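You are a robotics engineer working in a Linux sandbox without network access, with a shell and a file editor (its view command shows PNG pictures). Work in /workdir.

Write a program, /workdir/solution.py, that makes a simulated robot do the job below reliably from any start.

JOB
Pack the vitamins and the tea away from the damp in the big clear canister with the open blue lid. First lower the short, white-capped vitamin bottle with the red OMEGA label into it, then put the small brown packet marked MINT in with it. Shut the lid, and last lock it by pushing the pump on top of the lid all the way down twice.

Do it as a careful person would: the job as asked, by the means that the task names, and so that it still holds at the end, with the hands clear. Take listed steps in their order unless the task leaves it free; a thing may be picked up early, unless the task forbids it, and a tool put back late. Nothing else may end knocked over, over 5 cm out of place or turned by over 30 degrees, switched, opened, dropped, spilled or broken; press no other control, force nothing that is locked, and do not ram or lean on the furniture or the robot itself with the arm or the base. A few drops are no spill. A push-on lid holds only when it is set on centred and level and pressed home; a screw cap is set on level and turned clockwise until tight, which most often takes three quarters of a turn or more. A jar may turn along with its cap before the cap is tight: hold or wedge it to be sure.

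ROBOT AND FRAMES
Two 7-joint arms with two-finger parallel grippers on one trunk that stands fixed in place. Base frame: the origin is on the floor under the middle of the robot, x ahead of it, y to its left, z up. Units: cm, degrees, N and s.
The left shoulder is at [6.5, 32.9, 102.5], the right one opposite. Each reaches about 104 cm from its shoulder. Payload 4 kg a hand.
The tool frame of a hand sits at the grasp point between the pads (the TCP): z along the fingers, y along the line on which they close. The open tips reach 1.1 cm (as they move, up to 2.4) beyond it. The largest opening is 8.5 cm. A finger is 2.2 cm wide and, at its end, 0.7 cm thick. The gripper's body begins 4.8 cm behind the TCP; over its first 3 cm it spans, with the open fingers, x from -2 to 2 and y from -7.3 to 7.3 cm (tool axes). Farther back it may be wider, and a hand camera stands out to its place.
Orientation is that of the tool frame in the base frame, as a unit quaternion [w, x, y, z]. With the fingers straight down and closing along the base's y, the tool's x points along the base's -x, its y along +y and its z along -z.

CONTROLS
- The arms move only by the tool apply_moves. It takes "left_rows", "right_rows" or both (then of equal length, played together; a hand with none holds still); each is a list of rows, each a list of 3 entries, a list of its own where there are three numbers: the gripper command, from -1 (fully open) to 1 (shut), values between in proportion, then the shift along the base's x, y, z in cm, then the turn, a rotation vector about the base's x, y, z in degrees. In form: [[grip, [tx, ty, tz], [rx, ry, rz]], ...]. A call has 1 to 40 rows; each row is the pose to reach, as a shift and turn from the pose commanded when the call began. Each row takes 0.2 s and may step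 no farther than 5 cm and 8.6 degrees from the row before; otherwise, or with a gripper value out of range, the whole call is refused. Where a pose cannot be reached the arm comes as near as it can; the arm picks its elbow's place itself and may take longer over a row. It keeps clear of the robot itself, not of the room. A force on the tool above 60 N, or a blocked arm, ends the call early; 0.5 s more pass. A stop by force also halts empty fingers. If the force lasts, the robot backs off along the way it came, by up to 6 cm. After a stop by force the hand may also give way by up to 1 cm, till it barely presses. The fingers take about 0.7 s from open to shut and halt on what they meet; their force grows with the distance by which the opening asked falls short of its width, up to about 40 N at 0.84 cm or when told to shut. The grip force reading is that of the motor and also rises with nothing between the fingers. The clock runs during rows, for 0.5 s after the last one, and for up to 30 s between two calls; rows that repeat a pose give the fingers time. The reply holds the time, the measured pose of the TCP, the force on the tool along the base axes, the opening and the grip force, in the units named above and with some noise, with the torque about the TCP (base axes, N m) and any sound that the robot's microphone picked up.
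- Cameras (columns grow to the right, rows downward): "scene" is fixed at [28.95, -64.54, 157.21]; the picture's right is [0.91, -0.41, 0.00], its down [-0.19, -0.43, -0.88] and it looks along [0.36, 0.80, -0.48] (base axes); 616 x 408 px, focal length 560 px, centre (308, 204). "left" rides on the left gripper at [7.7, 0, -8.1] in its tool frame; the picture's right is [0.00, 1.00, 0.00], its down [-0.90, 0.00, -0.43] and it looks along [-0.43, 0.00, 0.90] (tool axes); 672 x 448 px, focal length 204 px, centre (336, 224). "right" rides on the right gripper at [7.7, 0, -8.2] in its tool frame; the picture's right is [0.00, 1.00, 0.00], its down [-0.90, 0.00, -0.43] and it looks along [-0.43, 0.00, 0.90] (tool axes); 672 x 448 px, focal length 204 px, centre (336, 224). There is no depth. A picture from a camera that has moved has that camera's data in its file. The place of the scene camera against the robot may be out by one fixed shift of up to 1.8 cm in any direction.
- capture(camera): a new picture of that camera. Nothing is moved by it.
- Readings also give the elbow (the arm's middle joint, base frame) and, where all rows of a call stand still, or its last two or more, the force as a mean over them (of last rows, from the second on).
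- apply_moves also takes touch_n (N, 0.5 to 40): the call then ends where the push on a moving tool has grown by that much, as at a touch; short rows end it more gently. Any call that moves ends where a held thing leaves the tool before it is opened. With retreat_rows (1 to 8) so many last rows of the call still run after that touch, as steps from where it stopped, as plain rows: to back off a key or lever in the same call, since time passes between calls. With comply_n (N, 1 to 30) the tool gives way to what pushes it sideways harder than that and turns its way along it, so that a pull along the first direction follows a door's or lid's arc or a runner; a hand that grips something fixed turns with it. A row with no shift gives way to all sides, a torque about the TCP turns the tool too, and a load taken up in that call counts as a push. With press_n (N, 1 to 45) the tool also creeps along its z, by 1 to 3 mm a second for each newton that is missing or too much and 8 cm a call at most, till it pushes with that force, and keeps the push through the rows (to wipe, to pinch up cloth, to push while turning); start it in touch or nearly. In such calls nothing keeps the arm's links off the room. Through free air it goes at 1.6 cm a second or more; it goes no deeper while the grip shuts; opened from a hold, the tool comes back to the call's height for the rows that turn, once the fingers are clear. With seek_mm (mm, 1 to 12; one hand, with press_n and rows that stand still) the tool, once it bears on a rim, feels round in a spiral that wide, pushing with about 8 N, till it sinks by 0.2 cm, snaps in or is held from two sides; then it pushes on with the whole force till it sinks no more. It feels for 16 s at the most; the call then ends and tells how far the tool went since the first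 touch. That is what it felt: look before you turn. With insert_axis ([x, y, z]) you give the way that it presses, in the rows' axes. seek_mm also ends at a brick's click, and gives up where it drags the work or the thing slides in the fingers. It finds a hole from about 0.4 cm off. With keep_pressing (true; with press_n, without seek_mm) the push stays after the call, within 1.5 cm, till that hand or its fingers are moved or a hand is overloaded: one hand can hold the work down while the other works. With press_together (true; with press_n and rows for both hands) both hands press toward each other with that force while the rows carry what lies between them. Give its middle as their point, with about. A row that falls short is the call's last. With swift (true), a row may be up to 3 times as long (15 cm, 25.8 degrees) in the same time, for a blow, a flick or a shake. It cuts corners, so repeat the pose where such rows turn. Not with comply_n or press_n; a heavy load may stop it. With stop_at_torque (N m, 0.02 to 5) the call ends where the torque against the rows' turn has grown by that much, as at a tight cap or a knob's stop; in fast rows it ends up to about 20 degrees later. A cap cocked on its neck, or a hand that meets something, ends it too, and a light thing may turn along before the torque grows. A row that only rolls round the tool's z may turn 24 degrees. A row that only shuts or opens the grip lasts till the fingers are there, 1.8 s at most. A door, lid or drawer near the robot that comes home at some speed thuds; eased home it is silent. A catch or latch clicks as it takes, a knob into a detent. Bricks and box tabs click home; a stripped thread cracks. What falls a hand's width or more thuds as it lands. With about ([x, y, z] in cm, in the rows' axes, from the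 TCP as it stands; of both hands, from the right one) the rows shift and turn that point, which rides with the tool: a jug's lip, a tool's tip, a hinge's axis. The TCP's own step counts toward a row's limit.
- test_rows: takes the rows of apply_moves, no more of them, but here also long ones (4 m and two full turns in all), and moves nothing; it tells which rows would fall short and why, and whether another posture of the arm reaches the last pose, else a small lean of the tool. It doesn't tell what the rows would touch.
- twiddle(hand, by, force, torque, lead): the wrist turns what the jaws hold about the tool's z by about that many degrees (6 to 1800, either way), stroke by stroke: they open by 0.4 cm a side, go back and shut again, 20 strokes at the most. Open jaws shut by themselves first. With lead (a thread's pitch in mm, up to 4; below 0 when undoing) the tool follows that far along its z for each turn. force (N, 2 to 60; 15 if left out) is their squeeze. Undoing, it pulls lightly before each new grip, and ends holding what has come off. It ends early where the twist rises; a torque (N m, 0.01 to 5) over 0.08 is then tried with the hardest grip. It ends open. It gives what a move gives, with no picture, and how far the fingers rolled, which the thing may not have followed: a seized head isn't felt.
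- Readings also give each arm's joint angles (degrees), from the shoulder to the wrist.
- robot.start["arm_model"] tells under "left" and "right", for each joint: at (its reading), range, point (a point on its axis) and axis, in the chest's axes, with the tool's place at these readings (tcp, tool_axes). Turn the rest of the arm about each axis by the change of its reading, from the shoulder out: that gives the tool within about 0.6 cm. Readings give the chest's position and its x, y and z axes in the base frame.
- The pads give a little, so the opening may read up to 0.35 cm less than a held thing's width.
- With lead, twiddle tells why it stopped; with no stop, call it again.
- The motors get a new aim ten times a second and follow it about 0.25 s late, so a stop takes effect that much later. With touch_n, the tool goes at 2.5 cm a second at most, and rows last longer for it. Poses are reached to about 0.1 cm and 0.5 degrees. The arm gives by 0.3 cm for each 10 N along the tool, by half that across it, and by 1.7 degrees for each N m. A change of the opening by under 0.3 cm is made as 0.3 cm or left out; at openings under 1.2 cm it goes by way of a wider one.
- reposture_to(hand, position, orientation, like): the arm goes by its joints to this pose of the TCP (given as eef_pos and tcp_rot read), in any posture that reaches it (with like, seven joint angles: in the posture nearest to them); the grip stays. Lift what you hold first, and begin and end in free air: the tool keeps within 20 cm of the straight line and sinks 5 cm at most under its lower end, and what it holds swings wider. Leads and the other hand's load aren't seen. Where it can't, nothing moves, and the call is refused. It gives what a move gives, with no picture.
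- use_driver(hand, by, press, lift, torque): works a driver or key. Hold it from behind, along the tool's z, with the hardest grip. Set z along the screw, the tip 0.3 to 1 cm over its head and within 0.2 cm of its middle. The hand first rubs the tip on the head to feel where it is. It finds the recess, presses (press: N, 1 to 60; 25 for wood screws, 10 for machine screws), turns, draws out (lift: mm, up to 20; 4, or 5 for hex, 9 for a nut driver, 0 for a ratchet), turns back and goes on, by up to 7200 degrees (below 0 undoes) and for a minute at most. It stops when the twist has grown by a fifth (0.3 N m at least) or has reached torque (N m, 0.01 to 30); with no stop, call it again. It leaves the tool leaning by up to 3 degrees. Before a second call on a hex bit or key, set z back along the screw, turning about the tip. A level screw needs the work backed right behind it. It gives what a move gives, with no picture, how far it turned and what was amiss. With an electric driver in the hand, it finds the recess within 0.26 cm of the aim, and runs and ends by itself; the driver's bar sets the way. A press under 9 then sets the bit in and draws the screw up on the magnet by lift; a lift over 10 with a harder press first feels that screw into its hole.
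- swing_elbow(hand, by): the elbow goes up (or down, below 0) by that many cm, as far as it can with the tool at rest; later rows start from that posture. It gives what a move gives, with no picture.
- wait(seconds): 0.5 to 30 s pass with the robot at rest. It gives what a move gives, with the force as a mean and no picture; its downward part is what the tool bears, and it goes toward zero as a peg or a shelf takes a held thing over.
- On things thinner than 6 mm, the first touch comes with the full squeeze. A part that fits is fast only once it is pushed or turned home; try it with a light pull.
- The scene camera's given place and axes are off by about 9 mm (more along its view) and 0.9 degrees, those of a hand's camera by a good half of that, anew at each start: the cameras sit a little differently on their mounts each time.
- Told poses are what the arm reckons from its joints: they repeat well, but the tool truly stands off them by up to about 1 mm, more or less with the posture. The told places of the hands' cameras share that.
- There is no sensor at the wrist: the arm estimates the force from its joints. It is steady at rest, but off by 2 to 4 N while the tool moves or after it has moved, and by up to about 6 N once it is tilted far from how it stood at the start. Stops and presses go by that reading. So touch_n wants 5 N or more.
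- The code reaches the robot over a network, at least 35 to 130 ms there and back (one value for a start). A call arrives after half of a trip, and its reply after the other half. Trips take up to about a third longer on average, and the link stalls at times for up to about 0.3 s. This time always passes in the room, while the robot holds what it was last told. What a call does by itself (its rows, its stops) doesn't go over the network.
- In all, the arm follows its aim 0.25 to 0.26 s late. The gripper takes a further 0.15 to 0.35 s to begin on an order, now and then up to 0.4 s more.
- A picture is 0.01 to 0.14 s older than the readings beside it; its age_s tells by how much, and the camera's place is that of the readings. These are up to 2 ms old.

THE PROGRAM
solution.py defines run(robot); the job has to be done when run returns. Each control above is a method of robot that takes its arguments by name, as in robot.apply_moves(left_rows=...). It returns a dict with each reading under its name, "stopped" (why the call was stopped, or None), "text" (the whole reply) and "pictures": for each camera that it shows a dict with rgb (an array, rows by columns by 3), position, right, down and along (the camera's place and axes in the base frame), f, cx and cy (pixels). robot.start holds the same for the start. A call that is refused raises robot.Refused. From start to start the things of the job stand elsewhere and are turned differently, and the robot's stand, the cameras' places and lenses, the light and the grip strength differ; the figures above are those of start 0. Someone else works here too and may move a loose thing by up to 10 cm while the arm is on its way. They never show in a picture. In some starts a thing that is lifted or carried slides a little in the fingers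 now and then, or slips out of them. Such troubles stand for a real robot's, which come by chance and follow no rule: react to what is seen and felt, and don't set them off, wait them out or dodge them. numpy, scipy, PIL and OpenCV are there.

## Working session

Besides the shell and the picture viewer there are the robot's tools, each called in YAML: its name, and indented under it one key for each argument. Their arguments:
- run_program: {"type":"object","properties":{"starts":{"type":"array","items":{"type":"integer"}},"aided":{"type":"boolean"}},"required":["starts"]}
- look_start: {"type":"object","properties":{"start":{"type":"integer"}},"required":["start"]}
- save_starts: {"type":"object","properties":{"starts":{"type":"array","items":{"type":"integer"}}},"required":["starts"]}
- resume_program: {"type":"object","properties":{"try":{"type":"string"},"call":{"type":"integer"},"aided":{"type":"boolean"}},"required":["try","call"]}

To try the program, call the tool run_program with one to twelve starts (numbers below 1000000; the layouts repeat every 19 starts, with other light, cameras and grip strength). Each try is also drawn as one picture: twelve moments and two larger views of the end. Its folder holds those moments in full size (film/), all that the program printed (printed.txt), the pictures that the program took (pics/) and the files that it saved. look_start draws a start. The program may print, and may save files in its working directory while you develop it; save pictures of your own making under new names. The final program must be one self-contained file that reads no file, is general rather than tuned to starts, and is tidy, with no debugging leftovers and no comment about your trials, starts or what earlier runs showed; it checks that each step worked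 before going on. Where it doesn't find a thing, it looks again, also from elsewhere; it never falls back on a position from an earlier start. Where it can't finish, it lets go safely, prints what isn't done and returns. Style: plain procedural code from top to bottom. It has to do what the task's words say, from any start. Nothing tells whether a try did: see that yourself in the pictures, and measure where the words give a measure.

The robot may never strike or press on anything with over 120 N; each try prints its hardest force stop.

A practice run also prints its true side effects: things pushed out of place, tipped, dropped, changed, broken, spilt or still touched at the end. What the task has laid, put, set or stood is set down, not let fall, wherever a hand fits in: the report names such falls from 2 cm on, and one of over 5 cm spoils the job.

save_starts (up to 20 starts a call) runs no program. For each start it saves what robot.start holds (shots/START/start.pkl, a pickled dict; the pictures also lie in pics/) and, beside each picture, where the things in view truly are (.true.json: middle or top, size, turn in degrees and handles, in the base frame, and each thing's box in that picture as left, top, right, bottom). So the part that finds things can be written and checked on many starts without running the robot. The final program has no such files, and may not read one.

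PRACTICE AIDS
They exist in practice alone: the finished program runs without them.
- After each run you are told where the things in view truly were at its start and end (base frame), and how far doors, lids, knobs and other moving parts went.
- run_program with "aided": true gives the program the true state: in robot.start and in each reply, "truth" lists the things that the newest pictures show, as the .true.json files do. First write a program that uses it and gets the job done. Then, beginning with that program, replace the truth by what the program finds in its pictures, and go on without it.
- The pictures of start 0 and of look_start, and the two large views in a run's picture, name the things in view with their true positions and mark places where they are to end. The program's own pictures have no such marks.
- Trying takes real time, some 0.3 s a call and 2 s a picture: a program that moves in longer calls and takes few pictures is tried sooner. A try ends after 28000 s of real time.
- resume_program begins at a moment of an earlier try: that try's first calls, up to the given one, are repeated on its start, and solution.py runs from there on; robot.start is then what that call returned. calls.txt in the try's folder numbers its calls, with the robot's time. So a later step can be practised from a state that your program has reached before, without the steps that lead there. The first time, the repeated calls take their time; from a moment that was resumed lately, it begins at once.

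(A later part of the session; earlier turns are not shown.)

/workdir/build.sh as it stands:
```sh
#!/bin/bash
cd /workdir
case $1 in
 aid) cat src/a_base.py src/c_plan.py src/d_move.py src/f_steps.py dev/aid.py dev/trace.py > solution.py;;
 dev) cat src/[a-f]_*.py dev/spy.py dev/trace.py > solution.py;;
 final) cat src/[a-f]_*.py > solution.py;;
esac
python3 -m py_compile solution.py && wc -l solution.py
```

```bash
cd /workdir; cat src/d_move.py src/e_look.py
```

```text
# ---------------------------------------------------------------- moving

def tool_pose(job):
    w, x, y, z = job['reading']['right_tcp_rot']
    return np.array(job['reading']['right_eef_pos'], float), Rotation.from_quat([x, y, z, w]).as_matrix()


def opening_now(job):
    return job['reading']['right_width']


def play(job, poses, **options):
    """Run the tool through poses, one to a row. Tell how it ended: done, lost, touch or short."""
    grip = float(np.clip(1 - 2 * job['width'] / WIDE_OPEN, -1, 1))
    while poses:
        here, frame = tool_pose(job)
        turns = Rotation.from_matrix([pose[1] @ frame.T for pose in poses[:40]]).as_rotvec(degrees=True)
        count = max(1, int(np.cumprod(np.linalg.norm(turns, axis=1) < 165).sum()))
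        rows = [[grip, (pose[0] - here).tolist(), by.tolist()] for pose, by in zip(poses[:count], turns)]
        job['reading'] = job['robot'].apply_moves(right_rows=rows, **options)
        stopped = job['reading']['stopped']
        if job['grip'] and ('left the tool' in (stopped or '') or opening_now(job) < job['grip']['width'] - 1.1):
            job['grip'] = None
            return 'lost'
        if stopped:
            return 'touch'
        if 'out of reach' in job['reading']['text']:
            return 'short'
        poses = poses[count:]
    return 'done'


def move(job, way, step=3.0, step_turn=7.0, settle=1, **options):
    return play(job, through([tool_pose(job)] + way, step, step_turn) + way[-1:] * settle, **options)


def set_fingers(job, width):
    job['width'] = width
    return play(job, [tool_pose(job)] * 3)


def raise_elbow(job):
    """The elbow drifts sideways as the hand moves; bring it back up when it has gone far."""
    here, frame = tool_pose(job)
    ahead = unit(here - HAND_LENGTH * frame[:, 2] - SHOULDER)
    above = unit(UP - ahead * ahead[2])
    out = np.array(job['reading']['right_elbow']) - SHOULDER
    out -= ahead * (out @ ahead)
    if unit(out) @ above < np.cos(np.radians(25)):
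        rise = np.linalg.norm(out) * above[2] - out[2]
        job['reading'] = job['robot'].swing_elbow(hand='right', by=float(rise))


def moving_points(job, width):
    """Points on the hand, with its load if it has one or else with the fingers at this width."""
    grip = job['grip']
    return np.vstack([hand_points(grip['width']), load_points(grip)]) if grip else hand_points(width)


def go_by_joints(job, goal):
    """Reach a pose by plain joint moves, elbow up. Tell whether the arm took that way."""
    position, (x, y, z, w) = goal[0].tolist(), Rotation.from_matrix(goal[1]).as_quat().tolist()
    try:
        job['reading'] = job['robot'].reposture_to(hand='right', position=position, orientation=[w, x, y, z],
                                                   like=elbow_up_joints([goal])[0].tolist())
    except job['robot'].Refused:
        return False
    return not job['reading']['stopped']


def travel(job, goal):
    """Go to a pose by a planned way, slowly if the hand holds something. Tell how it ended."""
    grip = job['grip']
    points = moving_points(job, max(opening_now(job), job['width']))
    joints = np.linspace(job['reading']['right_joint angles'], elbow_up_joints([goal])[0], 25)
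    if joints[:, 1].min() < 12:
        # With the upper arm near upright, a straight move can wind the shoulder up against its stop.
        arc = poses_at(joints)
        sag = min(arc[0][0][2], arc[-1][0][2]) - min(pose[0][2] for pose in arc)
        if sag < 2 and (not job['canister'] or clearance(job, arc, points).min() > 2.5) and go_by_joints(job, goal):
            return play(job, [goal] * 2)
    if not grip:
        raise_elbow(job)
    way = plan_route(job, tool_pose(job), goal, points, grip and grip['name']) if job['canister'] else [goal]
    if way is None:
        return 'short'
    return move(job, way, *((1.5, 6.0) if grip else (3.0, 7.0)), settle=2)


def park_arms(job):
    """Draw the left hand back out of the way and give the right arm an elbow-up posture."""
    robot = job['robot']
    here = np.array(job['reading']['left_eef_pos'], float)
    way = along_line([here, (27, here[1], 116), (20, 52, 116)], 3.5)
    job['reading'] = robot.apply_moves(left_rows=[[-1, (p - here).tolist(), [0, 0, 0]] for p in way])
    rest = np.array([30.0, -30.0, 118.0])
    move(job, [(rest, tool_pose(job)[1])])
    if not go_by_joints(job, (rest, tool_frame(0, 0))):
        raise RuntimeError('the right arm could not take its working posture')


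# ---------------------------------------------------------------- looking about

def look_from(job, base, places):
    """Views from camera places about a point, each drawn in toward the shoulder as far as need be."""
    views = []
    for eye, yaw, tilt in places:
        frame = tool_frame(yaw, tilt)
        inward = heading(bearing(SHOULDER - base - eye))
        poses = [(base + eye - frame @ CAMERA_IN_TOOL + pull * inward + rise * UP, frame)
                 for pull, rise in ((0, 0), (2, 0), (0, 3), (4, 0), (6, 0), (4, 4), (9, 0), (12, 0))]
        fits = reachable(poses)
        if job['canister']:
            fits &= clearance(job, poses, moving_points(job, WIDE_OPEN)) > 2
        if fits.any() and travel(job, poses[fits.argmax()]) == 'done':
            if not job['grip'] and job['width'] < WIDE_OPEN:
                set_fingers(job, WIDE_OPEN)
            views.append(take_picture(job))
    return views


def note_canister(job, pose, opening):
    """Take a new pose for the canister; what is packed goes along with it."""
    for name in job['packed']:
        if job[name]:
            job[name] = (placed(pose, local(job['canister'], job[name][0])),
                         pose[1] @ job['canister'][1].T @ job[name][1])
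    job['canister'], job['opening'] = pose, opening


def locate_canister(job, openings):
    """Find the canister from afar, then measure it from all round. Give the views taken."""
    for place in 2 * OVERVIEWS:
        views = look_from(job, np.zeros(3), [place])
        rough = views and find_canister(views[0], openings)
        if not rough:
            continue
        note_canister(job, *rough)
        views += look_from(job, job['canister'][0], ROUND_CANISTER)
        if not job['mount'].any() and not calibrate_camera(job, views):
            continue
        pose, opening, support = fit_canister(views, *rough, (3, 3, 3, 10, 3),
                                              [('blue', 2.5), ('blue', 1), ('colour', 0.4), ('colour', 0.2)])
        if typical(support) > 0.7 and typical(support[-2:]) > 0.6:
            note_canister(job, pose, opening)
            return views
    raise RuntimeError('the canister with the blue lid was not found')


def survey(job):
    """Find the canister, the things that are still to be packed and all that stands near them."""
    names = [name for name in SIZES if name not in job['packed']]
    views = locate_canister(job, [LID_OPEN])
    for name in names:
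        job[name] = find_thing(job, views, name)
    for name in names:
        spot = job[name][0] if job[name] else job['canister'][0] + 14 * heading(90 + 120 * job['misses'])
        views += look_from(job, np.r_[spot[:2], job['canister'][0][2]], OVER_THING)
    for name in names:
        job[name] = find_thing(job, views, name)
    job['misses'] += not all(job[name] for name in names)
    map_clutter(job, views)
    return views


def still_there(job, name, view):
    """Fine-tune a resting thing's pose from a close view. Tell whether it is about where it was."""
    pose, support = fit_thing([view], name, job[name], 0.6)
    if typical(support) < 0.6 or np.linalg.norm(pose[0] - job[name][0]) > 1.0:
        return False
    job[name] = pose
    return True


def canister_still_there(job, view, within):
    """Whether the part of the lid that a view shows lies where it should."""
    pose, _, support = fit_canister([view], job['canister'], job['opening'], (0.5, 0.5, 0.1, 1, 0.3),
                                    [('blue', 0.8), ('colour', 0.3)])
    return typical(support) > 0.6 and np.linalg.norm(pose[0] - job['canister'][0]) < within


def check_load(job, view):
    """Allow for the held thing having slid down or swung between the pads. A hanging bottle stays upright."""
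    grip, tool = job['grip'], tool_pose(job)
    down = -tool[1][2] * (1, 0, 1)

    def held_at(change):
        swing = turn('y', change[2])
        return swing @ grip['held'][0] + change[0] * np.cross((0, 1, 0), down) + change[1] * down, swing @ grip['held'][1]

    def solids_at(change):
        middle, axes = held_at(change)
        return shape_of(grip['name'], (placed(tool, middle), tool[1] @ axes))

    spread = np.array([0.15, 1.0, 0.1] if grip['placing'] is standing_up else [0.4, 0.8, 4.0])
    change, support = fit_outline([view], solids_at, spread, [('colour', 0.8), ('colour', 0.4), ('colour', 0.2)])
    if typical(support) > 0.7 and (abs(change) > (0.4, 0.5, 9)).any():
        grip['held'] = held_at(change)


def area_inside(job, view, name):
    """The red-brown area, in square cm, that a view shows through the canister's mouth."""
    mouth = np.zeros_like(view['free'])
    shapes = [(placed(job['canister'], ring(INNER_RADIUS, RIM)), 1)]
    if name == 'packet':
        shapes.append((placed(job['bottle'], 1.1 * bottle_points()), 0))
    for points, value in shapes:
        cv2.fillConvexPoly(mouth, cv2.convexHull(project(view, points).astype(np.int32)), value)
    room = np.zeros_like(mouth)
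    low = np.vstack([ring(INNER_RADIUS, z) for z in (FLOOR, 5.5)])
    cv2.fillConvexPoly(room, cv2.convexHull(project(view, placed(job['canister'], low)).astype(np.int32)), 1)
    return (view['red'] * mouth * room * view['free']).sum() / pixels_per_cm(view, job['canister'][0] + 3 * UP) ** 2
```

```bash
cd /workdir; cat src/f_steps.py; cat dev/lg.sh dev/ed.py dev/spy.py dev/trace.py
```

```text
# ---------------------------------------------------------------- the job

def pick_up(job, name):
    """Take hold of a thing and lift it just off the counter. Tell whether it is in the hand."""
    grip = choose_grip(job, name)
    if grip is None:
        job['leeway'] = min(job['leeway'] + 0.3, 0.9)
        return False
    job['width'] = WIDE_OPEN
    planned_for = job[name]
    if travel(job, grip['before']) != 'done' or not still_there(job, name, take_picture(job)):
        return False
    spin = np.eye(3) if grip['placing'] is standing_up else job[name][1] @ planned_for[1].T
    pose = (job[name][0] + spin @ (grip['pose'][0] - planned_for[0]), spin @ grip['pose'][1])
    before = shifted(pose, grip['before'][0] - grip['pose'][0])
    job['width'] = grip['spread']
    if move(job, [before], settle=4) == 'done' and move(job, [pose], step=0.5, touch_n=8) == 'done':
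        set_fingers(job, grip['width'] - 1.4)
        if abs(opening_now(job) - grip['width'] + 0.2) < 0.7:
            job['grip'] = {**grip, 'pose': pose, 'before': before, 'width': opening_now(job) + 0.15}
            job[name] = None
            if move(job, [shifted(tool_pose(job), 1.5 * UP)], step=0.5) != 'lost':
                return True
        set_fingers(job, grip['spread'])
    move(job, [before], step=1.0)
    return False


def let_go(job, width):
    """Open the fingers a little and note where that leaves the thing."""
    grip, tool = job['grip'], tool_pose(job)
    job['grip'] = None
    job[grip['name']] = placed(tool, grip['held'][0]), tool[1] @ grip['held'][1]
    set_fingers(job, width)


def lower_in(job):
    """Carry the held thing over the canister, lower it and let go. Tell whether it was set down."""
    grip = job['grip']
    down = grip['placing'](job, grip)
    if down is None or travel(job, down['way'][0]) != 'done':
        return False
    view = take_picture(job)
    check_load(job, view)
    down = grip['placing'](job, grip)
    if down is None or not canister_still_there(job, view, 0.45) or move(job, down['way'][:1], step=1.0) != 'done':
        return False
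    way = down['way']
    feel = 0.8 if grip['name'] == 'bottle' else 0.0
    ended = move(job, way[1:-1] + [shifted(way[-1], -feel * UP)], step=0.5, touch_n=7)
    arrived = ended != 'lost' and tool_pose(job)[0][2] < way[-1][0][2] + 2.0
    for _ in range(3 * arrived):
        let_go(job, grip['width'] + 0.5)
        if opening_now(job) > grip['width'] + 0.25:
            break
        # The knuckles have met the wall: take the thing again and open higher up.
        set_fingers(job, grip['width'] - 1.4)
        move(job, [shifted(tool_pose(job), 1.0 * UP)], step=0.5)
    height = tool_pose(job)[0][2]
    move(job, [pose for pose in way[:0:-1] if pose[0][2] > height + 0.5] + way[:1], step=1.0)
    return arrived


def put_back(job):
    """Set the held thing down where it was picked up. Tell whether the hand is empty."""
    grip = job['grip']
    if travel(job, shifted(grip['pose'], 2.5 * UP)) == 'done':
        if move(job, [shifted(grip['pose'], -0.3 * UP)], step=0.5, touch_n=7) != 'lost':
            let_go(job, grip['spread'])
        move(job, [grip['before']], step=1.0)
    return not job['grip']


def in_its_place(job, name):
    """Whether a thing is inside and, if it is the standing bottle, leaves room for the packet."""
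    off_middle = np.linalg.norm((job[name][0] - job['canister'][0])[:2])
    return off_middle < INNER_RADIUS and (name == 'packet' or off_middle > 3.1 or not stands_upright(job[name]))


def carry_in(job, name):
    """Try once to bring a thing into the canister. Tell whether a view then shows it there."""
    if not pick_up(job, name):
        return False
    set_down = lower_in(job)
    if job['grip']:
        locate_canister(job, [LID_OPEN])
        set_down = job['grip'] and lower_in(job)
    if set_down:
        view = take_picture(job)
        return (still_there(job, name, view) or area_inside(job, view, name) > 4.5) and in_its_place(job, name)
    if job['grip'] and not put_back(job):
        raise RuntimeError(f'there is no way to set the {name} down')
    if tool_pose(job)[0][2] < job['canister'][0][2] + BOTTLE_HEIGHT + 5:
        travel(job, shifted(tool_pose(job), 5 * UP))
    return False


def pack(job, name):
    """Bring a thing into the canister, looking anew whenever a try fails."""
    for _ in range(7):
        if job[name] and carry_in(job, name):
            return
        views = survey(job)
        if in_its_place(job, name) if job[name] else max(area_inside(job, view, name) for view in views) > 6:
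            return
    if not (job[name] and within_walls(job['canister'], job[name][0])):
        raise RuntimeError(f'the {name} could not be brought into the canister')


def cage_pose(job, opening, back=0.0):
    """The tool from the right with a finger on each side of the lid's tab, camera toward the hinge."""
    lid = lid_pose(job['canister'], opening)
    fingers = job['canister'][1] @ heading(70)
    inward = unit(lid[1][:, 0] - fingers * (lid[1][:, 0] @ fingers))
    spot = placed(lid, np.array([0.65 - TAB_END, 0, -0.2])) - fingers * (1.6 + back)
    return spot, np.column_stack([inward, np.cross(fingers, inward), fingers])


def swing_lid(job):
    """Lead the lid down by its tab, gently at the end. Tell whether a side view then shows it shut."""
    job['width'] = 3.0
    ready = cage_pose(job, job['opening'], 8)
    if travel(job, ready) != 'done' or not canister_still_there(job, take_picture(job), 0.9):
        return False
    if move(job, [cage_pose(job, job['opening'])], step=0.5, touch_n=8) != 'done':
        move(job, [ready], step=1.0)
        return False
    angles = np.r_[np.arange(job['opening'], 15, -3), np.arange(15, 7, -1), np.arange(7, 1.5, -0.2), 1, 0, -1, -1]
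    play(job, [cage_pose(job, angle) for angle in angles])
    here = tool_pose(job)
    move(job, [shifted(here, -8 * here[1][:, 2])], step=1.0)
    _, job['opening'], support = fit_canister([take_picture(job)], job['canister'], 0.0, (1, 1, 0.02, 3, 3),
                                              [('blue', 0.8), ('colour', 0.4), ('colour', 0.2)])
    if typical(support) < 0.6:
        job['opening'] = LID_OPEN
    return job['opening'] < 2


def shut_lid(job):
    for _ in range(4):
        if swing_lid(job):
            return
        locate_canister(job, [LID_OPEN, 0.0])
        if job['opening'] < 3:
            return
    raise RuntimeError('the lid could not be shut')


def over_pump(job):
    """Bring the shut fingertips over the pump. Give the pose in which they touch its knob, or None."""
    job['width'] = 0.0
    for yaw, tilt in ((35, 18), (20, 25), (35, 32), (10, 40)):
        frame = tool_frame(yaw, tilt)
        knob = job['canister'][0] + PUMP_TOP * UP - frame @ (-1.0, 0, fingertip(0)), frame
        if reachable([shifted(knob, rise * UP) for rise in (3, -4)]).all():
            there = travel(job, shifted(knob, 2.5 * UP)) == 'done'
            return knob if there and canister_still_there(job, take_picture(job), 0.7) else None
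    return None


def press_pump(job, knob):
    """Push the knob down until it gives no more and let it rise. Tell whether it reached its stop."""
    resting = job['reading']['right_ft_force'][2]
    move(job, [shifted(knob, -(PUMP_STROKE + 1.0) * UP)], step=0.4, settle=2)
    for _ in range(3):
        before = tool_pose(job)
        play(job, [shifted(before, -0.5 * UP)] * 2)
        height = tool_pose(job)[0][2]
        firm = before[0][2] - height < 0.15 and job['reading']['right_ft_force'][2] - resting > 17
        if firm:
            break
    move(job, [shifted(knob, 3 * UP)], step=1.0)
    move(job, [shifted(knob, 2 * UP)], step=1.0, settle=3)
    return firm and abs(knob[0][2] - height - PUMP_STROKE) < 0.8


def pump(job):
    strokes = 0
    for _ in range(4):
        knob = over_pump(job)
        while knob and strokes < 2 and press_pump(job, knob):
            strokes += 1
        if strokes == 2:
            return
        locate_canister(job, [0.0])
    raise RuntimeError(f'the pump went all the way down only {strokes} of 2 times')


def withdraw(job):
    """Set down whatever is still held and take the hand away."""
    if job['grip'] and not put_back(job):
        print(f"There is no safe way to set the {job['grip']['name']} down; it is still held.")
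        return
    eye, yaw, tilt = OVERVIEWS[0]
    travel(job, (eye - tool_frame(yaw, tilt) @ CAMERA_IN_TOOL, tool_frame(yaw, tilt)))


def run(robot):
    job = {'robot': robot, 'reading': robot.start, 'width': WIDE_OPEN, 'grip': None,
           'balance': None, 'mount': np.zeros(6), 'clutter': None, 'leeway': 0.0, 'misses': 0,
           'canister': None, 'opening': LID_OPEN, 'bottle': None, 'packet': None, 'packed': []}
    steps = ['put the bottle in', 'put the packet in', 'shut the lid', 'push the pump down twice']
    done = 0
    try:
        park_arms(job)
        survey(job)
        if not (job['bottle'] and job['packet']):
            survey(job)
        for name in ('bottle', 'packet'):
            pack(job, name)
            job['packed'].append(name)
            done += 1
        shut_lid(job)
        done += 1
        pump(job)
        print('Done: both things are packed, the lid is shut and the pump went down twice.')
    except (RuntimeError, robot.Refused) as trouble:
        print(f"Stopped because {trouble}. Not done: {', '.join(steps[done:])}.")
    withdraw(job)
#!/bin/bash
# brief log
grep -v -e 'plan_route 0.[0-9]s [0-9]' -e '/travel done' -e ' swing ' -e '  picture' -e 'park_arms' -e 'go_by_joints 0.0s (True' -e fit_canister -e 'find_thing' -e 'locate_canister/set_f' runs/$1/log.txt | sed -E 's/np.float64//g; s/ q \[[^]]*\]//; s/stopped in row//; s/\(right hand\): the force on the tool changed.*//; s/ +/ /g' | cut -c1-${2:-140}
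def sub(f, old, new):
    f='/workdir/src/'+f; s=open(f).read(); assert s.count(old)==1, (f, old, s.count(old)); open(f,'w').write(s.replace(old,new))
def cut(f, a, b, new):
    f='/workdir/src/'+f; s=open(f).read(); assert s.count(a)==1,(f,a,s.count(a)); i=s.index(a); j=s.index(b,i) if b else len(s); open(f,'w').write(s[:i]+new+s[j:])

# ---- spy
DEBUG = True
_tp = take_picture
class _Cam:
    def __init__(s, r): s.r = r
    def capture(s, camera):
        s.out = s.r.capture(camera=camera); return s.out
def take_picture(job):
    r = job['robot']; c = job['robot'] = _Cam(r)
    try: v = _tp(job)
    finally: job['robot'] = r
    pic = dict(c.out['pictures']['right'])
    pic.update(truth=c.out.get('truth'), pose=tool_pose(job), width=opening_now(job), cam='right', tag='/'.join(STACK), held=job['grip'] and (job['grip']['name'], job['grip']['held']),
               state={k: job[k] for k in ('canister', 'opening', 'bottle', 'packet', 'mount')})
    SHOTS.append(pic); log('    picture', len(SHOTS) - 1)
    return v

# ---- tracing
import pickle as _pk, time as _tm, traceback as _tb
np.set_printoptions(precision=2, suppress=True, linewidth=250)
SHOTS = []; STACK = []
def log(*a): print(*a, file=open('log.txt', 'a'))
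def _ang(R): return 'y%.0f t%.0f' % (bearing(R[:,0]), np.degrees(np.arccos(np.clip(-R[2,2],-1,1))))
_play = play
def play(job, poses, **o):
    out = _play(job, poses, **o); r = job['reading']; p = tool_pose(job)
    extra = [l for l in r['text'].split('\n') if not l.startswith(('left', 'right_', 'right jo', 'chest', 't:', 'stopped'))]
    tr = [(t['name'][-6:], t.get('now', t.get('centre')), t.get('tilt','')) for t in r.get('truth') or [] if t['name'] in ('mint packet','vacuum canister lid','vacuum canister pump') or t.get('size',[0])[-1]==10.5]
    log('%6.1f' % r['t'], '/'.join(STACK[-2:]), out, len(poses), p[0], _ang(p[1]), 'err %.2f' % np.linalg.norm(p[0]-poses[-1][0]), 'F', r['right_ft_force'], 'w', r['right_width'], r['right_finger_force'], 'q', np.round(r['right_joint angles']).astype(int), r['stopped'] or '', extra or '', tr or '')
    return out
def _wrap(name, show=None):
    if name not in globals(): return
    f = globals()[name]
    def g(*a, **k):
        STACK.append(name); t = _tm.process_time()
        try: out = f(*a, **k)
        finally: STACK.pop()
        if show: log('   ', name, '%.1fs' % (_tm.process_time()-t), show(out, *a))
        return out
    globals()[name] = g
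for _n in ('shut_lid','pump','set_fingers','park_arms','travel','locate_canister','withdraw'): _wrap(_n)
def _p(p): return p and (p[0].round(2).tolist(), round(bearing(p[1][:,0])), round(float(p[1][2,2]),2))
_wrap('survey', lambda o, job, *a: [_p(job[k]) for k in ('canister','bottle','packet')] + [round(job['opening'],1), job['mount'].round(2)])
_wrap('still_there', lambda o, job, name, v: (name, o, _p(job[name])))
_wrap('fit_canister', lambda o, views, *a: (_p(o[0]), round(o[1],1), o[2]))
for _n in ('pick_up','lower_in','swing_lid','press_pump','area_inside','canister_still_there'): _wrap(_n, lambda o, *a: o)
_wrap('choose_grip', lambda g, *a: g and (g['name'], _ang(g['pose'][1]), g['kind'], 'room %.2f' % g['room']))
_wrap('find_thing', lambda o, job, v, name: (name, _p(o)))
_wrap('best_way_down', None)
_cl = check_load
def check_load(job, view):
    a = job['grip']['held']; _cl(job, view); b = job['grip']['held']
    if a is not b: log('    LOAD MOVED', a[0], b[0], np.degrees(Rotation.from_matrix(b[1] @ a[1].T).as_rotvec()))
_wrap('go_by_joints', lambda o, job, g: (o, 't%.1f' % job['reading']['t'], np.round(job['reading']['right_joint angles']).astype(int), np.round(elbow_up_joints([g])[0]).astype(int)))
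_wrap('put_back', lambda o, *a: o)
_wrap('plan_route', lambda w, *a: w and len(w))
_re = raise_elbow
def raise_elbow(job):
    r = job['reading']; _re(job); q = job['reading']
    if q is not r: log('    swing', r['right_elbow'], q['right_elbow'], np.round(q['right_joint angles']).astype(int), '%.1fs' % (q['t']-r['t']), np.array(q['right_eef_pos'])-r['right_eef_pos'])
_run = run
def run(robot):
    try: _run(robot)
    except Exception: log(_tb.format_exc()); raise
    finally: _pk.dump(SHOTS, open('shots.pkl', 'wb'))
```

```bash
cd /workdir; ./build.sh dev
```

```text
1292 solution.py
```

run_program:
  starts: [105,106,107,108,109,110,111,112]

```text
start 105: the program ran to its end; ended at 185 s after 80 calls; force stops 0; side effects: none; picture: runs/017_start105/film.png
truly, at the start (base frame, cm): vitamin bottle middle [71.6, 9.9, 96.2], turned 91.0 degrees; vacuum canister top [59.5, -13.0, 91.5], turned -90.0 degrees; mint packet middle [55.0, 2.4, 92.2], turned 95.0 degrees; vacuum canister lid middle [69.5, -13.0, 111.5], turned to 100.0 degrees (shut 0.0, open 100.0); vacuum canister pump middle [76.6, -13.0, 110.0], slid to -0.0 (shut 0.0, open 2.5); fridge magnet middle [49.1, 45.5, 105.0], turned -90.0 degrees; fridge magnet middle [49.1, 51.1, 115.4], turned -90.0 degrees; fridge magnet middle [49.1, 53.6, 105.0], turned -90.0 degrees; vitamin bottle middle [55.2, 25.5, 97.5], turned -40.0 degrees; fridge magnet middle [49.1, 58.3, 113.8], turned -90.0 degrees; throat spray bottle middle [56.5, 20.0, 98.2], turned -40.0 degrees; fridge magnet middle [49.1, 43.8, 89.0], turned -90.0 degrees; fridge magnet middle [49.1, 55.4, 97.0], turned -90.0 degrees; fridge magnet middle [49.1, 60.4, 105.0], turned -90.0 degrees; fridge magnet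 middle [49.1, 50.8, 89.9], turned -90.0 degrees; hob power key middle [60.1, -44.8, 91.6], slid to -0.0 (shut 0.0, open 0.2)
truly, at the end (base frame, cm): vitamin bottle middle [59.4, -8.6, 96.6], turned 150.0 degrees; vacuum canister top [59.5, -13.0, 91.5], turned -90.0 degrees; mint packet middle [59.5, -14.6, 92.6], turned 4.0 degrees; vacuum canister lid middle [59.2, -13.0, 103.1], turned to -0.0 degrees (shut 0.0, open 100.0); vacuum canister pump middle [59.5, -13.0, 110.3], slid to -0.0 (shut 0.0, open 2.5); fridge magnet middle [49.1, 51.1, 115.4], turned -90.0 degrees; fridge magnet middle [49.1, 58.3, 113.8], turned -90.0 degrees; vacuum canister air release key middle [59.5, -17.5, 103.6], slid to -0.0 (shut 0.0, open 0.2); fridge magnet middle [49.1, 53.6, 105.0], turned -90.0 degrees; fridge magnet middle [49.1, 45.5, 105.0], turned -90.0 degrees; fridge magnet middle [49.1, 64.9, 113.1], turned -90.0 degrees; fridge magnet middle [49.1, 60.4, 105.0], turned -90.0 degrees; fridge magnet middle [49.1, 55.4, 97.0], turned -90.0 degrees; fridge door middle [52.6, 61.6, 125.2], turned to 0.0 degrees (shut 0.0, open 112.0); vacuum canister middle [60.3, -13.0, 96.9], turned -90.0 degrees; fridge magnet middle [49.1, 64.2, 97.1], turned -90.0 degrees
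truly, parts that move: vacuum canister lid turns from 0 (shut) to 100 (open) degrees: 100 at the start, -0 to 100 on the way, -0 at the end; vacuum canister pump slides from 0 (shut) to 25 (open) mm: -0 at the start, -0 to 25 on the way, -0 at the end; hob power key slides from 0 (shut) to 2 (open) mm: -0 at the start, -0 to -0 on the way, -0 at the end; fridge door turns from 0 (shut) to 112 (open) degrees: 0 at the start, 0 to 0 on the way, 0 at the end; hob minus key slides from 0 (shut) to 2 (open) mm: -0 at the start, -0 to -0 on the way, -0 at the end; soda maker seal slides from 0 (shut) to 12 (open) mm: 0 at the start, 0 to 0 on the way, 0 at the end; corner unit drawer slides from 0 (shut) to 450 (open) mm: 0 at the start, 0 to 0 on the way, 0 at the end; vacuum canister air release key slides from 0 (shut) to 2 (open) mm: -0 at the start, -0 to -0 on the way, -0 at the end
Done: both things are packed, the lid is shut and the pump went down twice.

start 106: the program ran to its end; ended at 170 s after 76 calls; force stops 0; side effects: none; picture: runs/017_start106/film.png
truly, at the start (base frame, cm): vitamin bottle middle [71.1, 16.2, 96.2], turned 179.0 degrees; vacuum canister top [59.5, -8.0, 91.5], turned -90.0 degrees; mint packet middle [53.4, 11.3, 92.2], turned -165.0 degrees; vacuum canister lid middle [69.5, -8.0, 111.5], turned to 100.0 degrees (shut 0.0, open 100.0); vacuum canister pump middle [76.6, -8.0, 110.0], slid to -0.0 (shut 0.0, open 2.5); fridge magnet middle [49.1, 50.5, 105.0], turned -90.0 degrees; vitamin bottle middle [55.2, 30.5, 97.5], turned -40.0 degrees; fridge magnet middle [49.1, 53.0, 120.6], turned -90.0 degrees; fridge magnet middle [49.1, 56.1, 115.4], turned -90.0 degrees; throat spray bottle middle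 [56.5, 25.0, 98.2], turned -40.0 degrees; fridge magnet middle [49.1, 58.6, 105.0], turned -90.0 degrees; fridge magnet middle [49.1, 59.9, 121.2], turned -90.0 degrees; vitamin bottle middle [59.0, 18.5, 97.7], turned -40.0 degrees; fridge magnet middle [49.1, 48.8, 89.0], turned -90.0 degrees; hob power key middle [60.1, -39.8, 91.6], slid to -0.0 (shut 0.0, open 0.2); fridge magnet middle [49.1, 63.3, 113.8], turned -90.0 degrees
truly, at the end (base frame, cm): vitamin bottle middle [59.5, -4.0, 96.6], turned -131.0 degrees; vacuum canister top [59.5, -8.0, 91.5], turned -90.0 degrees; mint packet middle [59.6, -9.8, 92.6], turned 90.0 degrees; vacuum canister lid middle [59.2, -8.0, 103.1], turned to -0.0 degrees (shut 0.0, open 100.0); vacuum canister pump middle [59.5, -8.0, 110.3], slid to -0.0 (shut 0.0, open 2.5); fridge magnet middle [49.1, 56.1, 115.4], turned -90.0 degrees; fridge magnet middle [49.1, 53.0, 120.6], turned -90.0 degrees; vacuum canister air release key middle [59.5, -12.5, 103.6], slid to -0.0 (shut 0.0, open 0.2); fridge magnet middle [49.1, 59.9, 121.2], turned -90.0 degrees; fridge magnet middle [49.1, 50.5, 105.0], turned -90.0 degrees; fridge magnet middle [49.1, 63.3, 113.8], turned -90.0 degrees; fridge magnet middle [49.1, 58.6, 105.0], turned -90.0 degrees; fridge magnet middle [49.1, 65.1, 121.1], turned -90.0 degrees; fridge magnet middle [49.1, 65.4, 105.0], turned -90.0 degrees; fridge magnet middle [49.1, 69.9, 113.1], turned -90.0 degrees; fridge magnet middle [49.1, 70.9, 120.3], turned -90.0 degrees
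truly, parts that move: vacuum canister lid turns from 0 (shut) to 100 (open) degrees: 100 at the start, -0 to 100 on the way, -0 at the end; vacuum canister pump slides from 0 (shut) to 25 (open) mm: -0 at the start, -0 to 25 on the way, -0 at the end; hob power key slides from 0 (shut) to 2 (open) mm: -0 at the start, -0 to -0 on the way, -0 at the end; hob minus key slides from 0 (shut) to 2 (open) mm: -0 at the start, -0 to -0 on the way, -0 at the end; hob plus key slides from 0 (shut) to 2 (open) mm: -0 at the start, -0 to -0 on the way, -0 at the end; soda maker seal slides from 0 (shut) to 12 (open) mm: 0 at the start, 0 to 0 on the way, 0 at the end; corner unit drawer slides from 0 (shut) to 450 (open) mm: 0 at the start, 0 to 0 on the way, 0 at the end; vacuum canister air release key slides from 0 (shut) to 2 (open) mm: -0 at the start, -0 to -0 on the way, -0 at the end
Done: both things are packed, the lid is shut and the pump went down twice.

start 107: the program ran to its end; ended at 186 s after 81 calls; force stops 0; side effects: none; picture: runs/017_start107/film.png
truly, at the start (base frame, cm): vitamin bottle middle [58.8, 3.6, 96.2], turned 4.0 degrees; vacuum canister top [54.5, -8.0, 91.5], turned -90.0 degrees; mint packet middle [51.0, 6.0, 92.2], turned -90.0 degrees; vacuum canister lid middle [64.5, -8.0, 111.5], turned to 100.0 degrees (shut 0.0, open 100.0); vacuum canister pump middle [71.6, -8.0, 110.0], slid to -0.0 (shut 0.0, open 2.5); fridge magnet middle [44.1, 50.5, 105.0], turned -90.0 degrees; vitamin bottle middle [50.2, 30.5, 97.5], turned -40.0 degrees; throat spray bottle middle [51.5, 25.0, 98.2], turned -40.0 degrees; fridge magnet middle [44.1, 56.1, 115.4], turned -90.0 degrees; vitamin bottle middle [54.0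, 18.5, 97.7], turned -40.0 degrees; fridge magnet middle [44.1, 58.6, 105.0], turned -90.0 degrees; hob power key middle [55.1, -39.8, 91.6], slid to -0.0 (shut 0.0, open 0.2); fridge magnet middle [44.1, 48.8, 89.0], turned -90.0 degrees; hob minus key middle [55.1, -43.8, 91.6], slid to -0.0 (shut 0.0, open 0.2); fridge magnet middle [44.1, 60.4, 97.0], turned -90.0 degrees; fridge magnet middle [44.1, 55.8, 89.9], turned -90.0 degrees
truly, at the end (base frame, cm): vitamin bottle middle [54.7, -3.9, 96.6], turned 55.0 degrees; vacuum canister top [54.5, -8.0, 91.5], turned -90.0 degrees; mint packet middle [54.7, -11.0, 92.6], turned 88.0 degrees; vacuum canister lid middle [54.2, -8.0, 103.1], turned to -0.0 degrees (shut 0.0, open 100.0); vacuum canister pump middle [54.5, -8.0, 110.3], slid to -0.0 (shut 0.0, open 2.5); fridge magnet middle [44.1, 56.1, 115.4], turned -90.0 degrees; vacuum canister air release key middle [54.5, -12.5, 103.6], slid to -0.0 (shut 0.0, open 0.2); fridge magnet middle [44.1, 50.5, 105.0], turned -90.0 degrees; fridge magnet middle [44.1, 58.6, 105.0], turned -90.0 degrees; fridge magnet middle [44.1, 65.4, 105.0], turned -90.0 degrees; fridge magnet middle [44.1, 60.4, 97.0], turned -90.0 degrees; vacuum canister middle [55.3, -8.0, 96.9], turned -90.0 degrees; fridge door middle [47.6, 66.6, 125.2], turned to 0.0 degrees (shut 0.0, open 112.0); fridge magnet middle [44.1, 69.2, 97.1], turned -90.0 degrees; fridge magnet middle [44.1, 55.8, 89.9], turned -90.0 degrees; fridge magnet middle [44.1, 48.8, 89.0], turned -90.0 degrees
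truly, parts that move: vacuum canister lid turns from 0 (shut) to 100 (open) degrees: 100 at the start, -0 to 100 on the way, -0 at the end; vacuum canister pump slides from 0 (shut) to 25 (open) mm: -0 at the start, -0 to 25 on the way, -0 at the end; hob power key slides from 0 (shut) to 2 (open) mm: -0 at the start, -0 to -0 on the way, -0 at the end; hob minus key slides from 0 (shut) to 2 (open) mm: -0 at the start, -0 to -0 on the way, -0 at the end; fridge door turns from 0 (shut) to 112 (open) degrees: 0 at the start, 0 to 0 on the way, 0 at the end; hob one zone key slides from 0 (shut) to 2 (open) mm: -0 at the start, -0 to -0 on the way, -0 at the end; corner unit drawer slides from 0 (shut) to 450 (open) mm: 0 at the start, 0 to 0 on the way, 0 at the end; soda maker seal slides from 0 (shut) to 12 (open) mm: 0 at the start, 0 to 0 on the way, 0 at the end
Done: both things are packed, the lid is shut and the pump went down twice.

start 108: the program ran to its end; ended at 170 s after 77 calls; force stops 0; side effects: none; picture: runs/017_start108/film.png
truly, at the start (base frame, cm): vitamin bottle middle [70.5, 10.6, 96.2], turned -94.0 degrees; vacuum canister top [64.5, -3.0, 91.5], turned -90.0 degrees; mint packet middle [57.7, 10.7, 92.2], turned -104.0 degrees; vacuum canister lid middle [74.5, -3.0, 111.5], turned to 100.0 degrees (shut 0.0, open 100.0); vacuum canister pump middle [81.6, -3.0, 110.0], slid to -0.0 (shut 0.0, open 2.5); vitamin bottle middle [60.2, 35.5, 97.5], turned -40.0 degrees; throat spray bottle middle [61.5, 30.0, 98.2], turned -40.0 degrees; fridge magnet middle [54.1, 55.5, 105.0], turned -90.0 degrees; fridge magnet middle [54.1, 58.0, 120.6], turned -90.0 degrees; vitamin bottle middle [64.0, 23.5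, 97.7], turned -40.0 degrees; fridge magnet middle [54.1, 61.1, 115.4], turned -90.0 degrees; hob power key middle [65.1, -34.8, 91.6], slid to -0.0 (shut 0.0, open 0.2); fridge magnet middle [54.1, 63.6, 105.0], turned -90.0 degrees; hob minus key middle [65.1, -38.8, 91.6], slid to -0.0 (shut 0.0, open 0.2); fridge magnet middle [54.1, 53.8, 89.0], turned -90.0 degrees; hob plus key middle [65.1, -42.8, 91.6], slid to -0.0 (shut 0.0, open 0.2)
truly, at the end (base frame, cm): vitamin bottle middle [64.6, 1.0, 96.6], turned -33.0 degrees; vacuum canister top [64.5, -3.0, 91.5], turned -90.0 degrees; mint packet middle [64.5, -6.1, 92.6], turned -91.0 degrees; vacuum canister lid middle [64.2, -3.0, 103.1], turned to -0.0 degrees (shut 0.0, open 100.0); vacuum canister pump middle [64.5, -3.0, 110.3], slid to -0.0 (shut 0.0, open 2.5); vacuum canister air release key middle [64.5, -7.5, 103.6], slid to -0.0 (shut 0.0, open 0.2); fridge magnet middle [54.1, 58.0, 120.6], turned -90.0 degrees; fridge magnet middle [54.1, 61.1, 115.4], turned -90.0 degrees; fridge magnet middle [54.1, 55.5, 105.0], turned -90.0 degrees; fridge magnet middle [54.1, 64.9, 121.2], turned -90.0 degrees; fridge magnet middle [54.1, 63.6, 105.0], turned -90.0 degrees; fridge magnet middle [54.1, 68.3, 113.8], turned -90.0 degrees; fridge magnet middle [54.1, 70.1, 121.1], turned -90.0 degrees; vacuum canister middle [65.3, -3.0, 96.9], turned -90.0 degrees; fridge magnet middle [54.1, 70.4, 105.0], turned -90.0 degrees; fridge magnet middle [54.1, 65.4, 97.0], turned -90.0 degrees
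truly, parts that move: vacuum canister lid turns from 0 (shut) to 100 (open) degrees: 100 at the start, -0 to 100 on the way, -0 at the end; vacuum canister pump slides from 0 (shut) to 25 (open) mm: -0 at the start, -0 to 25 on the way, -0 at the end; hob power key slides from 0 (shut) to 2 (open) mm: -0 at the start, -0 to -0 on the way, -0 at the end; hob minus key slides from 0 (shut) to 2 (open) mm: -0 at the start, -0 to -0 on the way, -0 at the end; hob plus key slides from 0 (shut) to 2 (open) mm: -0 at the start, -0 to -0 on the way, -0 at the end; hob one zone key slides from 0 (shut) to 2 (open) mm: -0 at the start, -0 to -0 on the way, -0 at the end; soda maker seal slides from 0 (shut) to 12 (open) mm: 0 at the start, 0 to 0 on the way, 0 at the end; corner unit drawer slides from 0 (shut) to 450 (open) mm: 0 at the start, 0 to 0 on the way, 0 at the end
Done: both things are packed, the lid is shut and the pump went down twice.

start 109: the program ran to its end; ended at 187 s after 79 calls; force stops 0; side effects: none; picture: runs/017_start109/film.png
truly, at the start (base frame, cm): vitamin bottle middle [71.8, 15.6, 96.2], turned 123.0 degrees; vacuum canister top [59.5, -8.0, 91.5], turned -90.0 degrees; mint packet middle [58.7, 4.5, 92.2], turned -74.0 degrees; vacuum canister lid middle [69.5, -8.0, 111.5], turned to 100.0 degrees (shut 0.0, open 100.0); vacuum canister pump middle [76.6, -8.0, 110.0], slid to -0.0 (shut 0.0, open 2.5); fridge magnet middle [49.1, 50.5, 105.0], turned -90.0 degrees; vitamin bottle middle [55.2, 30.5, 97.5], turned -40.0 degrees; fridge magnet middle [49.1, 56.1, 115.4], turned -90.0 degrees; throat spray bottle middle [56.5, 25.0, 98.2], turned -40.0 degrees; fridge magnet middle [49.1, 58.6, 105.0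], turned -90.0 degrees; vitamin bottle middle [59.0, 18.5, 97.7], turned -40.0 degrees; fridge magnet middle [49.1, 48.8, 89.0], turned -90.0 degrees; hob power key middle [60.1, -39.8, 91.6], slid to -0.0 (shut 0.0, open 0.2); hob minus key middle [60.1, -43.8, 91.6], slid to -0.0 (shut 0.0, open 0.2); fridge magnet middle [49.1, 60.4, 97.0], turned -90.0 degrees; fridge magnet middle [49.1, 55.8, 89.9], turned -90.0 degrees
truly, at the end (base frame, cm): vitamin bottle middle [58.8, -3.8, 96.6], turned -177.0 degrees; vacuum canister top [59.5, -8.0, 91.5], turned -90.0 degrees; mint packet middle [60.0, -11.0, 92.6], turned 97.0 degrees; vacuum canister lid middle [59.2, -8.0, 103.1], turned to -0.0 degrees (shut 0.0, open 100.0); vacuum canister pump middle [59.5, -8.0, 110.3], slid to -0.0 (shut 0.0, open 2.5); fridge magnet middle [49.1, 56.1, 115.4], turned -90.0 degrees; vacuum canister air release key middle [59.5, -12.5, 103.6], slid to -0.0 (shut 0.0, open 0.2); fridge magnet middle [49.1, 50.5, 105.0], turned -90.0 degrees; fridge magnet middle [49.1, 58.6, 105.0], turned -90.0 degrees; fridge magnet middle [49.1, 65.4, 105.0], turned -90.0 degrees; vacuum canister middle [60.3, -8.0, 96.9], turned -90.0 degrees; fridge magnet middle [49.1, 60.4, 97.0], turned -90.0 degrees; fridge door middle [52.6, 66.6, 125.2], turned to 0.0 degrees (shut 0.0, open 112.0); fridge magnet middle [49.1, 69.2, 97.1], turned -90.0 degrees; fridge magnet middle [49.1, 55.8, 89.9], turned -90.0 degrees; fridge magnet middle [49.1, 48.8, 89.0], turned -90.0 degrees
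truly, parts that move: vacuum canister lid turns from 0 (shut) to 100 (open) degrees: 100 at the start, -0 to 100 on the way, -0 at the end; vacuum canister pump slides from 0 (shut) to 25 (open) mm: -0 at the start, -0 to 25 on the way, -0 at the end; hob power key slides from 0 (shut) to 2 (open) mm: -0 at the start, -0 to -0 on the way, -0 at the end; hob minus key slides from 0 (shut) to 2 (open) mm: -0 at the start, -0 to -0 on the way, -0 at the end; hob plus key slides from 0 (shut) to 2 (open) mm: -0 at the start, -0 to -0 on the way, -0 at the end; fridge door turns from 0 (shut) to 112 (open) degrees: 0 at the start, 0 to 0 on the way, 0 at the end; soda maker seal slides from 0 (shut) to 12 (open) mm: 0 at the start, 0 to 0 on the way, 0 at the end; corner unit drawer slides from 0 (shut) to 450 (open) mm: 0 at the start, 0 to 0 on the way, 0 at the end
Done: both things are packed, the lid is shut and the pump went down twice.

start 110: the program ran to its end; ended at 175 s after 79 calls; force stops 0; side effects: none; picture: runs/017_start110/film.png
truly, at the start (base frame, cm): vitamin bottle middle [68.8, 12.2, 96.2], turned -40.0 degrees; vacuum canister top [54.5, -8.0, 91.5], turned -90.0 degrees; mint packet middle [48.5, 6.4, 92.2], turned 117.0 degrees; vacuum canister lid middle [64.5, -8.0, 111.5], turned to 100.0 degrees (shut 0.0, open 100.0); vacuum canister pump middle [71.6, -8.0, 110.0], slid to -0.0 (shut 0.0, open 2.5); fridge magnet middle [44.1, 50.5, 105.0], turned -90.0 degrees; vitamin bottle middle [50.2, 30.5, 97.5], turned -40.0 degrees; throat spray bottle middle [51.5, 25.0, 98.2], turned -40.0 degrees; fridge magnet middle [44.1, 56.1, 115.4], turned -90.0 degrees; vitamin bottle middle [54.0, 18.5, 97.7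], turned -40.0 degrees; fridge magnet middle [44.1, 58.6, 105.0], turned -90.0 degrees; hob power key middle [55.1, -39.8, 91.6], slid to -0.0 (shut 0.0, open 0.2); fridge magnet middle [44.1, 48.8, 89.0], turned -90.0 degrees; hob minus key middle [55.1, -43.8, 91.6], slid to -0.0 (shut 0.0, open 0.2); fridge magnet middle [44.1, 60.4, 97.0], turned -90.0 degrees; fridge magnet middle [44.1, 55.8, 89.9], turned -90.0 degrees
truly, at the end (base frame, cm): vitamin bottle middle [54.5, -4.1, 96.6], turned 30.0 degrees; vacuum canister top [54.5, -8.0, 91.5], turned -90.0 degrees; mint packet middle [54.6, -10.4, 92.6], turned 91.0 degrees; vacuum canister lid middle [54.2, -8.0, 103.1], turned to -0.0 degrees (shut 0.0, open 100.0); vacuum canister pump middle [54.5, -8.0, 110.3], slid to -0.0 (shut 0.0, open 2.5); fridge magnet middle [44.1, 56.1, 115.4], turned -90.0 degrees; vacuum canister air release key middle [54.5, -12.5, 103.6], slid to -0.0 (shut 0.0, open 0.2); fridge magnet middle [44.1, 50.5, 105.0], turned -90.0 degrees; fridge magnet middle [44.1, 58.6, 105.0], turned -90.0 degrees; fridge magnet middle [44.1, 65.4, 105.0], turned -90.0 degrees; fridge magnet middle [44.1, 60.4, 97.0], turned -90.0 degrees; vacuum canister middle [55.3, -8.0, 96.9], turned -90.0 degrees; fridge door middle [47.6, 66.6, 125.2], turned to 0.0 degrees (shut 0.0, open 112.0); fridge magnet middle [44.1, 69.2, 97.1], turned -90.0 degrees; fridge magnet middle [44.1, 55.8, 89.9], turned -90.0 degrees; fridge magnet middle [44.1, 48.8, 89.0], turned -90.0 degrees
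truly, parts that move: vacuum canister lid turns from 0 (shut) to 100 (open) degrees: 100 at the start, -0 to 100 on the way, -0 at the end; vacuum canister pump slides from 0 (shut) to 25 (open) mm: -0 at the start, -0 to 25 on the way, -0 at the end; hob power key slides from 0 (shut) to 2 (open) mm: -0 at the start, -0 to -0 on the way, -0 at the end; hob minus key slides from 0 (shut) to 2 (open) mm: -0 at the start, -0 to -0 on the way, -0 at the end; fridge door turns from 0 (shut) to 112 (open) degrees: 0 at the start, 0 to 0 on the way, 0 at the end; soda maker seal slides from 0 (shut) to 12 (open) mm: 0 at the start, 0 to 0 on the way, 0 at the end; soda maker button slides from 0 (shut) to 8 (open) mm: -0 at the start, -0 to -0 on the way, -0 at the end; corner unit drawer slides from 0 (shut) to 450 (open) mm: 0 at the start, 0 to 0 on the way, 0 at the end
Done: both things are packed, the lid is shut and the pump went down twice.

start 111: the program ran to its end; ended at 182 s after 81 calls; force stops 0; side effects: none; picture: runs/017_start111/film.png
truly, at the start (base frame, cm): vitamin bottle middle [68.8, 12.2, 96.2], turned -40.0 degrees; vacuum canister top [54.5, -8.0, 91.5], turned -90.0 degrees; mint packet middle [60.0, 4.7, 92.2], turned -50.0 degrees; vacuum canister lid middle [64.5, -8.0, 111.5], turned to 100.0 degrees (shut 0.0, open 100.0); vacuum canister pump middle [71.6, -8.0, 110.0], slid to -0.0 (shut 0.0, open 2.5); fridge magnet middle [44.1, 50.5, 105.0], turned -90.0 degrees; vitamin bottle middle [50.2, 30.5, 97.5], turned -40.0 degrees; throat spray bottle middle [51.5, 25.0, 98.2], turned -40.0 degrees; fridge magnet middle [44.1, 56.1, 115.4], turned -90.0 degrees; vitamin bottle middle [54.0, 18.5,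 97.7], turned -40.0 degrees; fridge magnet middle [44.1, 58.6, 105.0], turned -90.0 degrees; hob power key middle [55.1, -39.8, 91.6], slid to -0.0 (shut 0.0, open 0.2); fridge magnet middle [44.1, 48.8, 89.0], turned -90.0 degrees; hob minus key middle [55.1, -43.8, 91.6], slid to -0.0 (shut 0.0, open 0.2); hob plus key middle [55.1, -47.8, 91.6], slid to -0.0 (shut 0.0, open 0.2); fridge magnet middle [44.1, 60.4, 97.0], turned -90.0 degrees
truly, at the end (base frame, cm): vitamin bottle middle [54.5, -3.8, 96.6], turned 59.0 degrees; vacuum canister top [54.5, -8.0, 91.5], turned -90.0 degrees; mint packet middle [54.3, -10.8, 92.6], turned -91.0 degrees; vacuum canister lid middle [54.2, -8.0, 103.1], turned to -0.0 degrees (shut 0.0, open 100.0); vacuum canister pump middle [54.5, -8.0, 110.3], slid to -0.0 (shut 0.0, open 2.5); fridge magnet middle [44.1, 56.1, 115.4], turned -90.0 degrees; vacuum canister air release key middle [54.5, -12.5, 103.6], slid to -0.0 (shut 0.0, open 0.2); fridge magnet middle [44.1, 50.5, 105.0], turned -90.0 degrees; fridge magnet middle [44.1, 58.6, 105.0], turned -90.0 degrees; fridge magnet middle [44.1, 65.4, 105.0], turned -90.0 degrees; fridge magnet middle [44.1, 60.4, 97.0], turned -90.0 degrees; vacuum canister middle [55.3, -8.0, 96.9], turned -90.0 degrees; fridge door middle [47.6, 66.6, 125.2], turned to 0.0 degrees (shut 0.0, open 112.0); fridge magnet middle [44.1, 69.2, 97.1], turned -90.0 degrees; fridge magnet middle [44.1, 55.8, 89.9], turned -90.0 degrees; fridge magnet middle [44.1, 48.8, 89.0], turned -90.0 degrees
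truly, parts that move: vacuum canister lid turns from 0 (shut) to 100 (open) degrees: 100 at the start, -0 to 100 on the way, -0 at the end; vacuum canister pump slides from 0 (shut) to 25 (open) mm: -0 at the start, -0 to 25 on the way, -0 at the end; hob power key slides from 0 (shut) to 2 (open) mm: -0 at the start, -0 to -0 on the way, -0 at the end; hob minus key slides from 0 (shut) to 2 (open) mm: -0 at the start, -0 to -0 on the way, -0 at the end; hob plus key slides from 0 (shut) to 2 (open) mm: -0 at the start, -0 to -0 on the way, -0 at the end; fridge door turns from 0 (shut) to 112 (open) degrees: 0 at the start, 0 to 0 on the way, 0 at the end; hob one zone key slides from 0 (shut) to 2 (open) mm: -0 at the start, -0 to -0 on the way, -0 at the end; corner unit drawer slides from 0 (shut) to 450 (open) mm: 0 at the start, 0 to 0 on the way, 0 at the end
Done: both things are packed, the lid is shut and the pump went down twice.

start 112: the program ran to its end; ended at 179 s after 79 calls; force stops 0; side effects: none; picture: runs/017_start112/film.png
truly, at the start (base frame, cm): vitamin bottle middle [78.8, 7.2, 96.2], turned -40.0 degrees; vacuum canister top [64.5, -13.0, 91.5], turned -90.0 degrees; mint packet middle [62.8, 0.0, 92.2], turned 173.0 degrees; vacuum canister lid middle [74.5, -13.0, 111.5], turned to 100.0 degrees (shut 0.0, open 100.0); vacuum canister pump middle [81.6, -13.0, 110.0], slid to -0.0 (shut 0.0, open 2.5); fridge magnet middle [54.1, 45.5, 105.0], turned -90.0 degrees; fridge magnet middle [54.1, 48.0, 120.6], turned -90.0 degrees; fridge magnet middle [54.1, 51.1, 115.4], turned -90.0 degrees; fridge magnet middle [54.1, 53.6, 105.0], turned -90.0 degrees; fridge magnet middle [54.1, 54.9, 121.2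], turned -90.0 degrees; vitamin bottle middle [60.2, 25.5, 97.5], turned -40.0 degrees; fridge magnet middle [54.1, 58.3, 113.8], turned -90.0 degrees; fridge magnet middle [54.1, 43.8, 89.0], turned -90.0 degrees; throat spray bottle middle [61.5, 20.0, 98.2], turned -40.0 degrees; fridge magnet middle [54.1, 55.4, 97.0], turned -90.0 degrees; fridge magnet middle [54.1, 60.1, 121.1], turned -90.0 degrees
truly, at the end (base frame, cm): vitamin bottle middle [64.3, -8.6, 96.6], turned 47.0 degrees; vacuum canister top [64.5, -13.0, 91.5], turned -90.0 degrees; mint packet middle [64.4, -14.4, 92.6], turned 91.0 degrees; vacuum canister lid middle [64.2, -13.0, 103.1], turned to -0.0 degrees (shut 0.0, open 100.0); vacuum canister pump middle [64.5, -13.0, 110.3], slid to -0.0 (shut 0.0, open 2.5); fridge magnet middle [54.1, 51.1, 115.4], turned -90.0 degrees; fridge magnet middle [54.1, 54.9, 121.2], turned -90.0 degrees; fridge magnet middle [54.1, 48.0, 120.6], turned -90.0 degrees; fridge magnet middle [54.1, 58.3, 113.8], turned -90.0 degrees; vacuum canister air release key middle [64.5, -17.5, 103.6], slid to -0.0 (shut 0.0, open 0.2); fridge magnet middle [54.1, 60.1, 121.1], turned -90.0 degrees; fridge magnet middle [54.1, 53.6, 105.0], turned -90.0 degrees; fridge magnet middle [54.1, 45.5, 105.0], turned -90.0 degrees; fridge magnet middle [54.1, 64.9, 113.1], turned -90.0 degrees; fridge magnet middle [54.1, 60.4, 105.0], turned -90.0 degrees; fridge magnet middle [54.1, 65.9, 120.3], turned -90.0 degrees
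truly, parts that move: vacuum canister lid turns from 0 (shut) to 100 (open) degrees: 100 at the start, -0 to 100 on the way, -0 at the end; vacuum canister pump slides from 0 (shut) to 25 (open) mm: -0 at the start, -0 to 25 on the way, -0 at the end; hob power key slides from 0 (shut) to 2 (open) mm: -0 at the start, -0 to -0 on the way, -0 at the end; soda maker seal slides from 0 (shut) to 12 (open) mm: 0 at the start, 0 to 0 on the way, 0 at the end; corner unit drawer slides from 0 (shut) to 450 (open) mm: 0 at the start, 0 to 0 on the way, 0 at the end; vacuum canister air release key slides from 0 (shut) to 2 (open) mm: -0 at the start, -0 to -0 on the way, -0 at the end
Done: both things are packed, the lid is shut and the pump went down twice.
```

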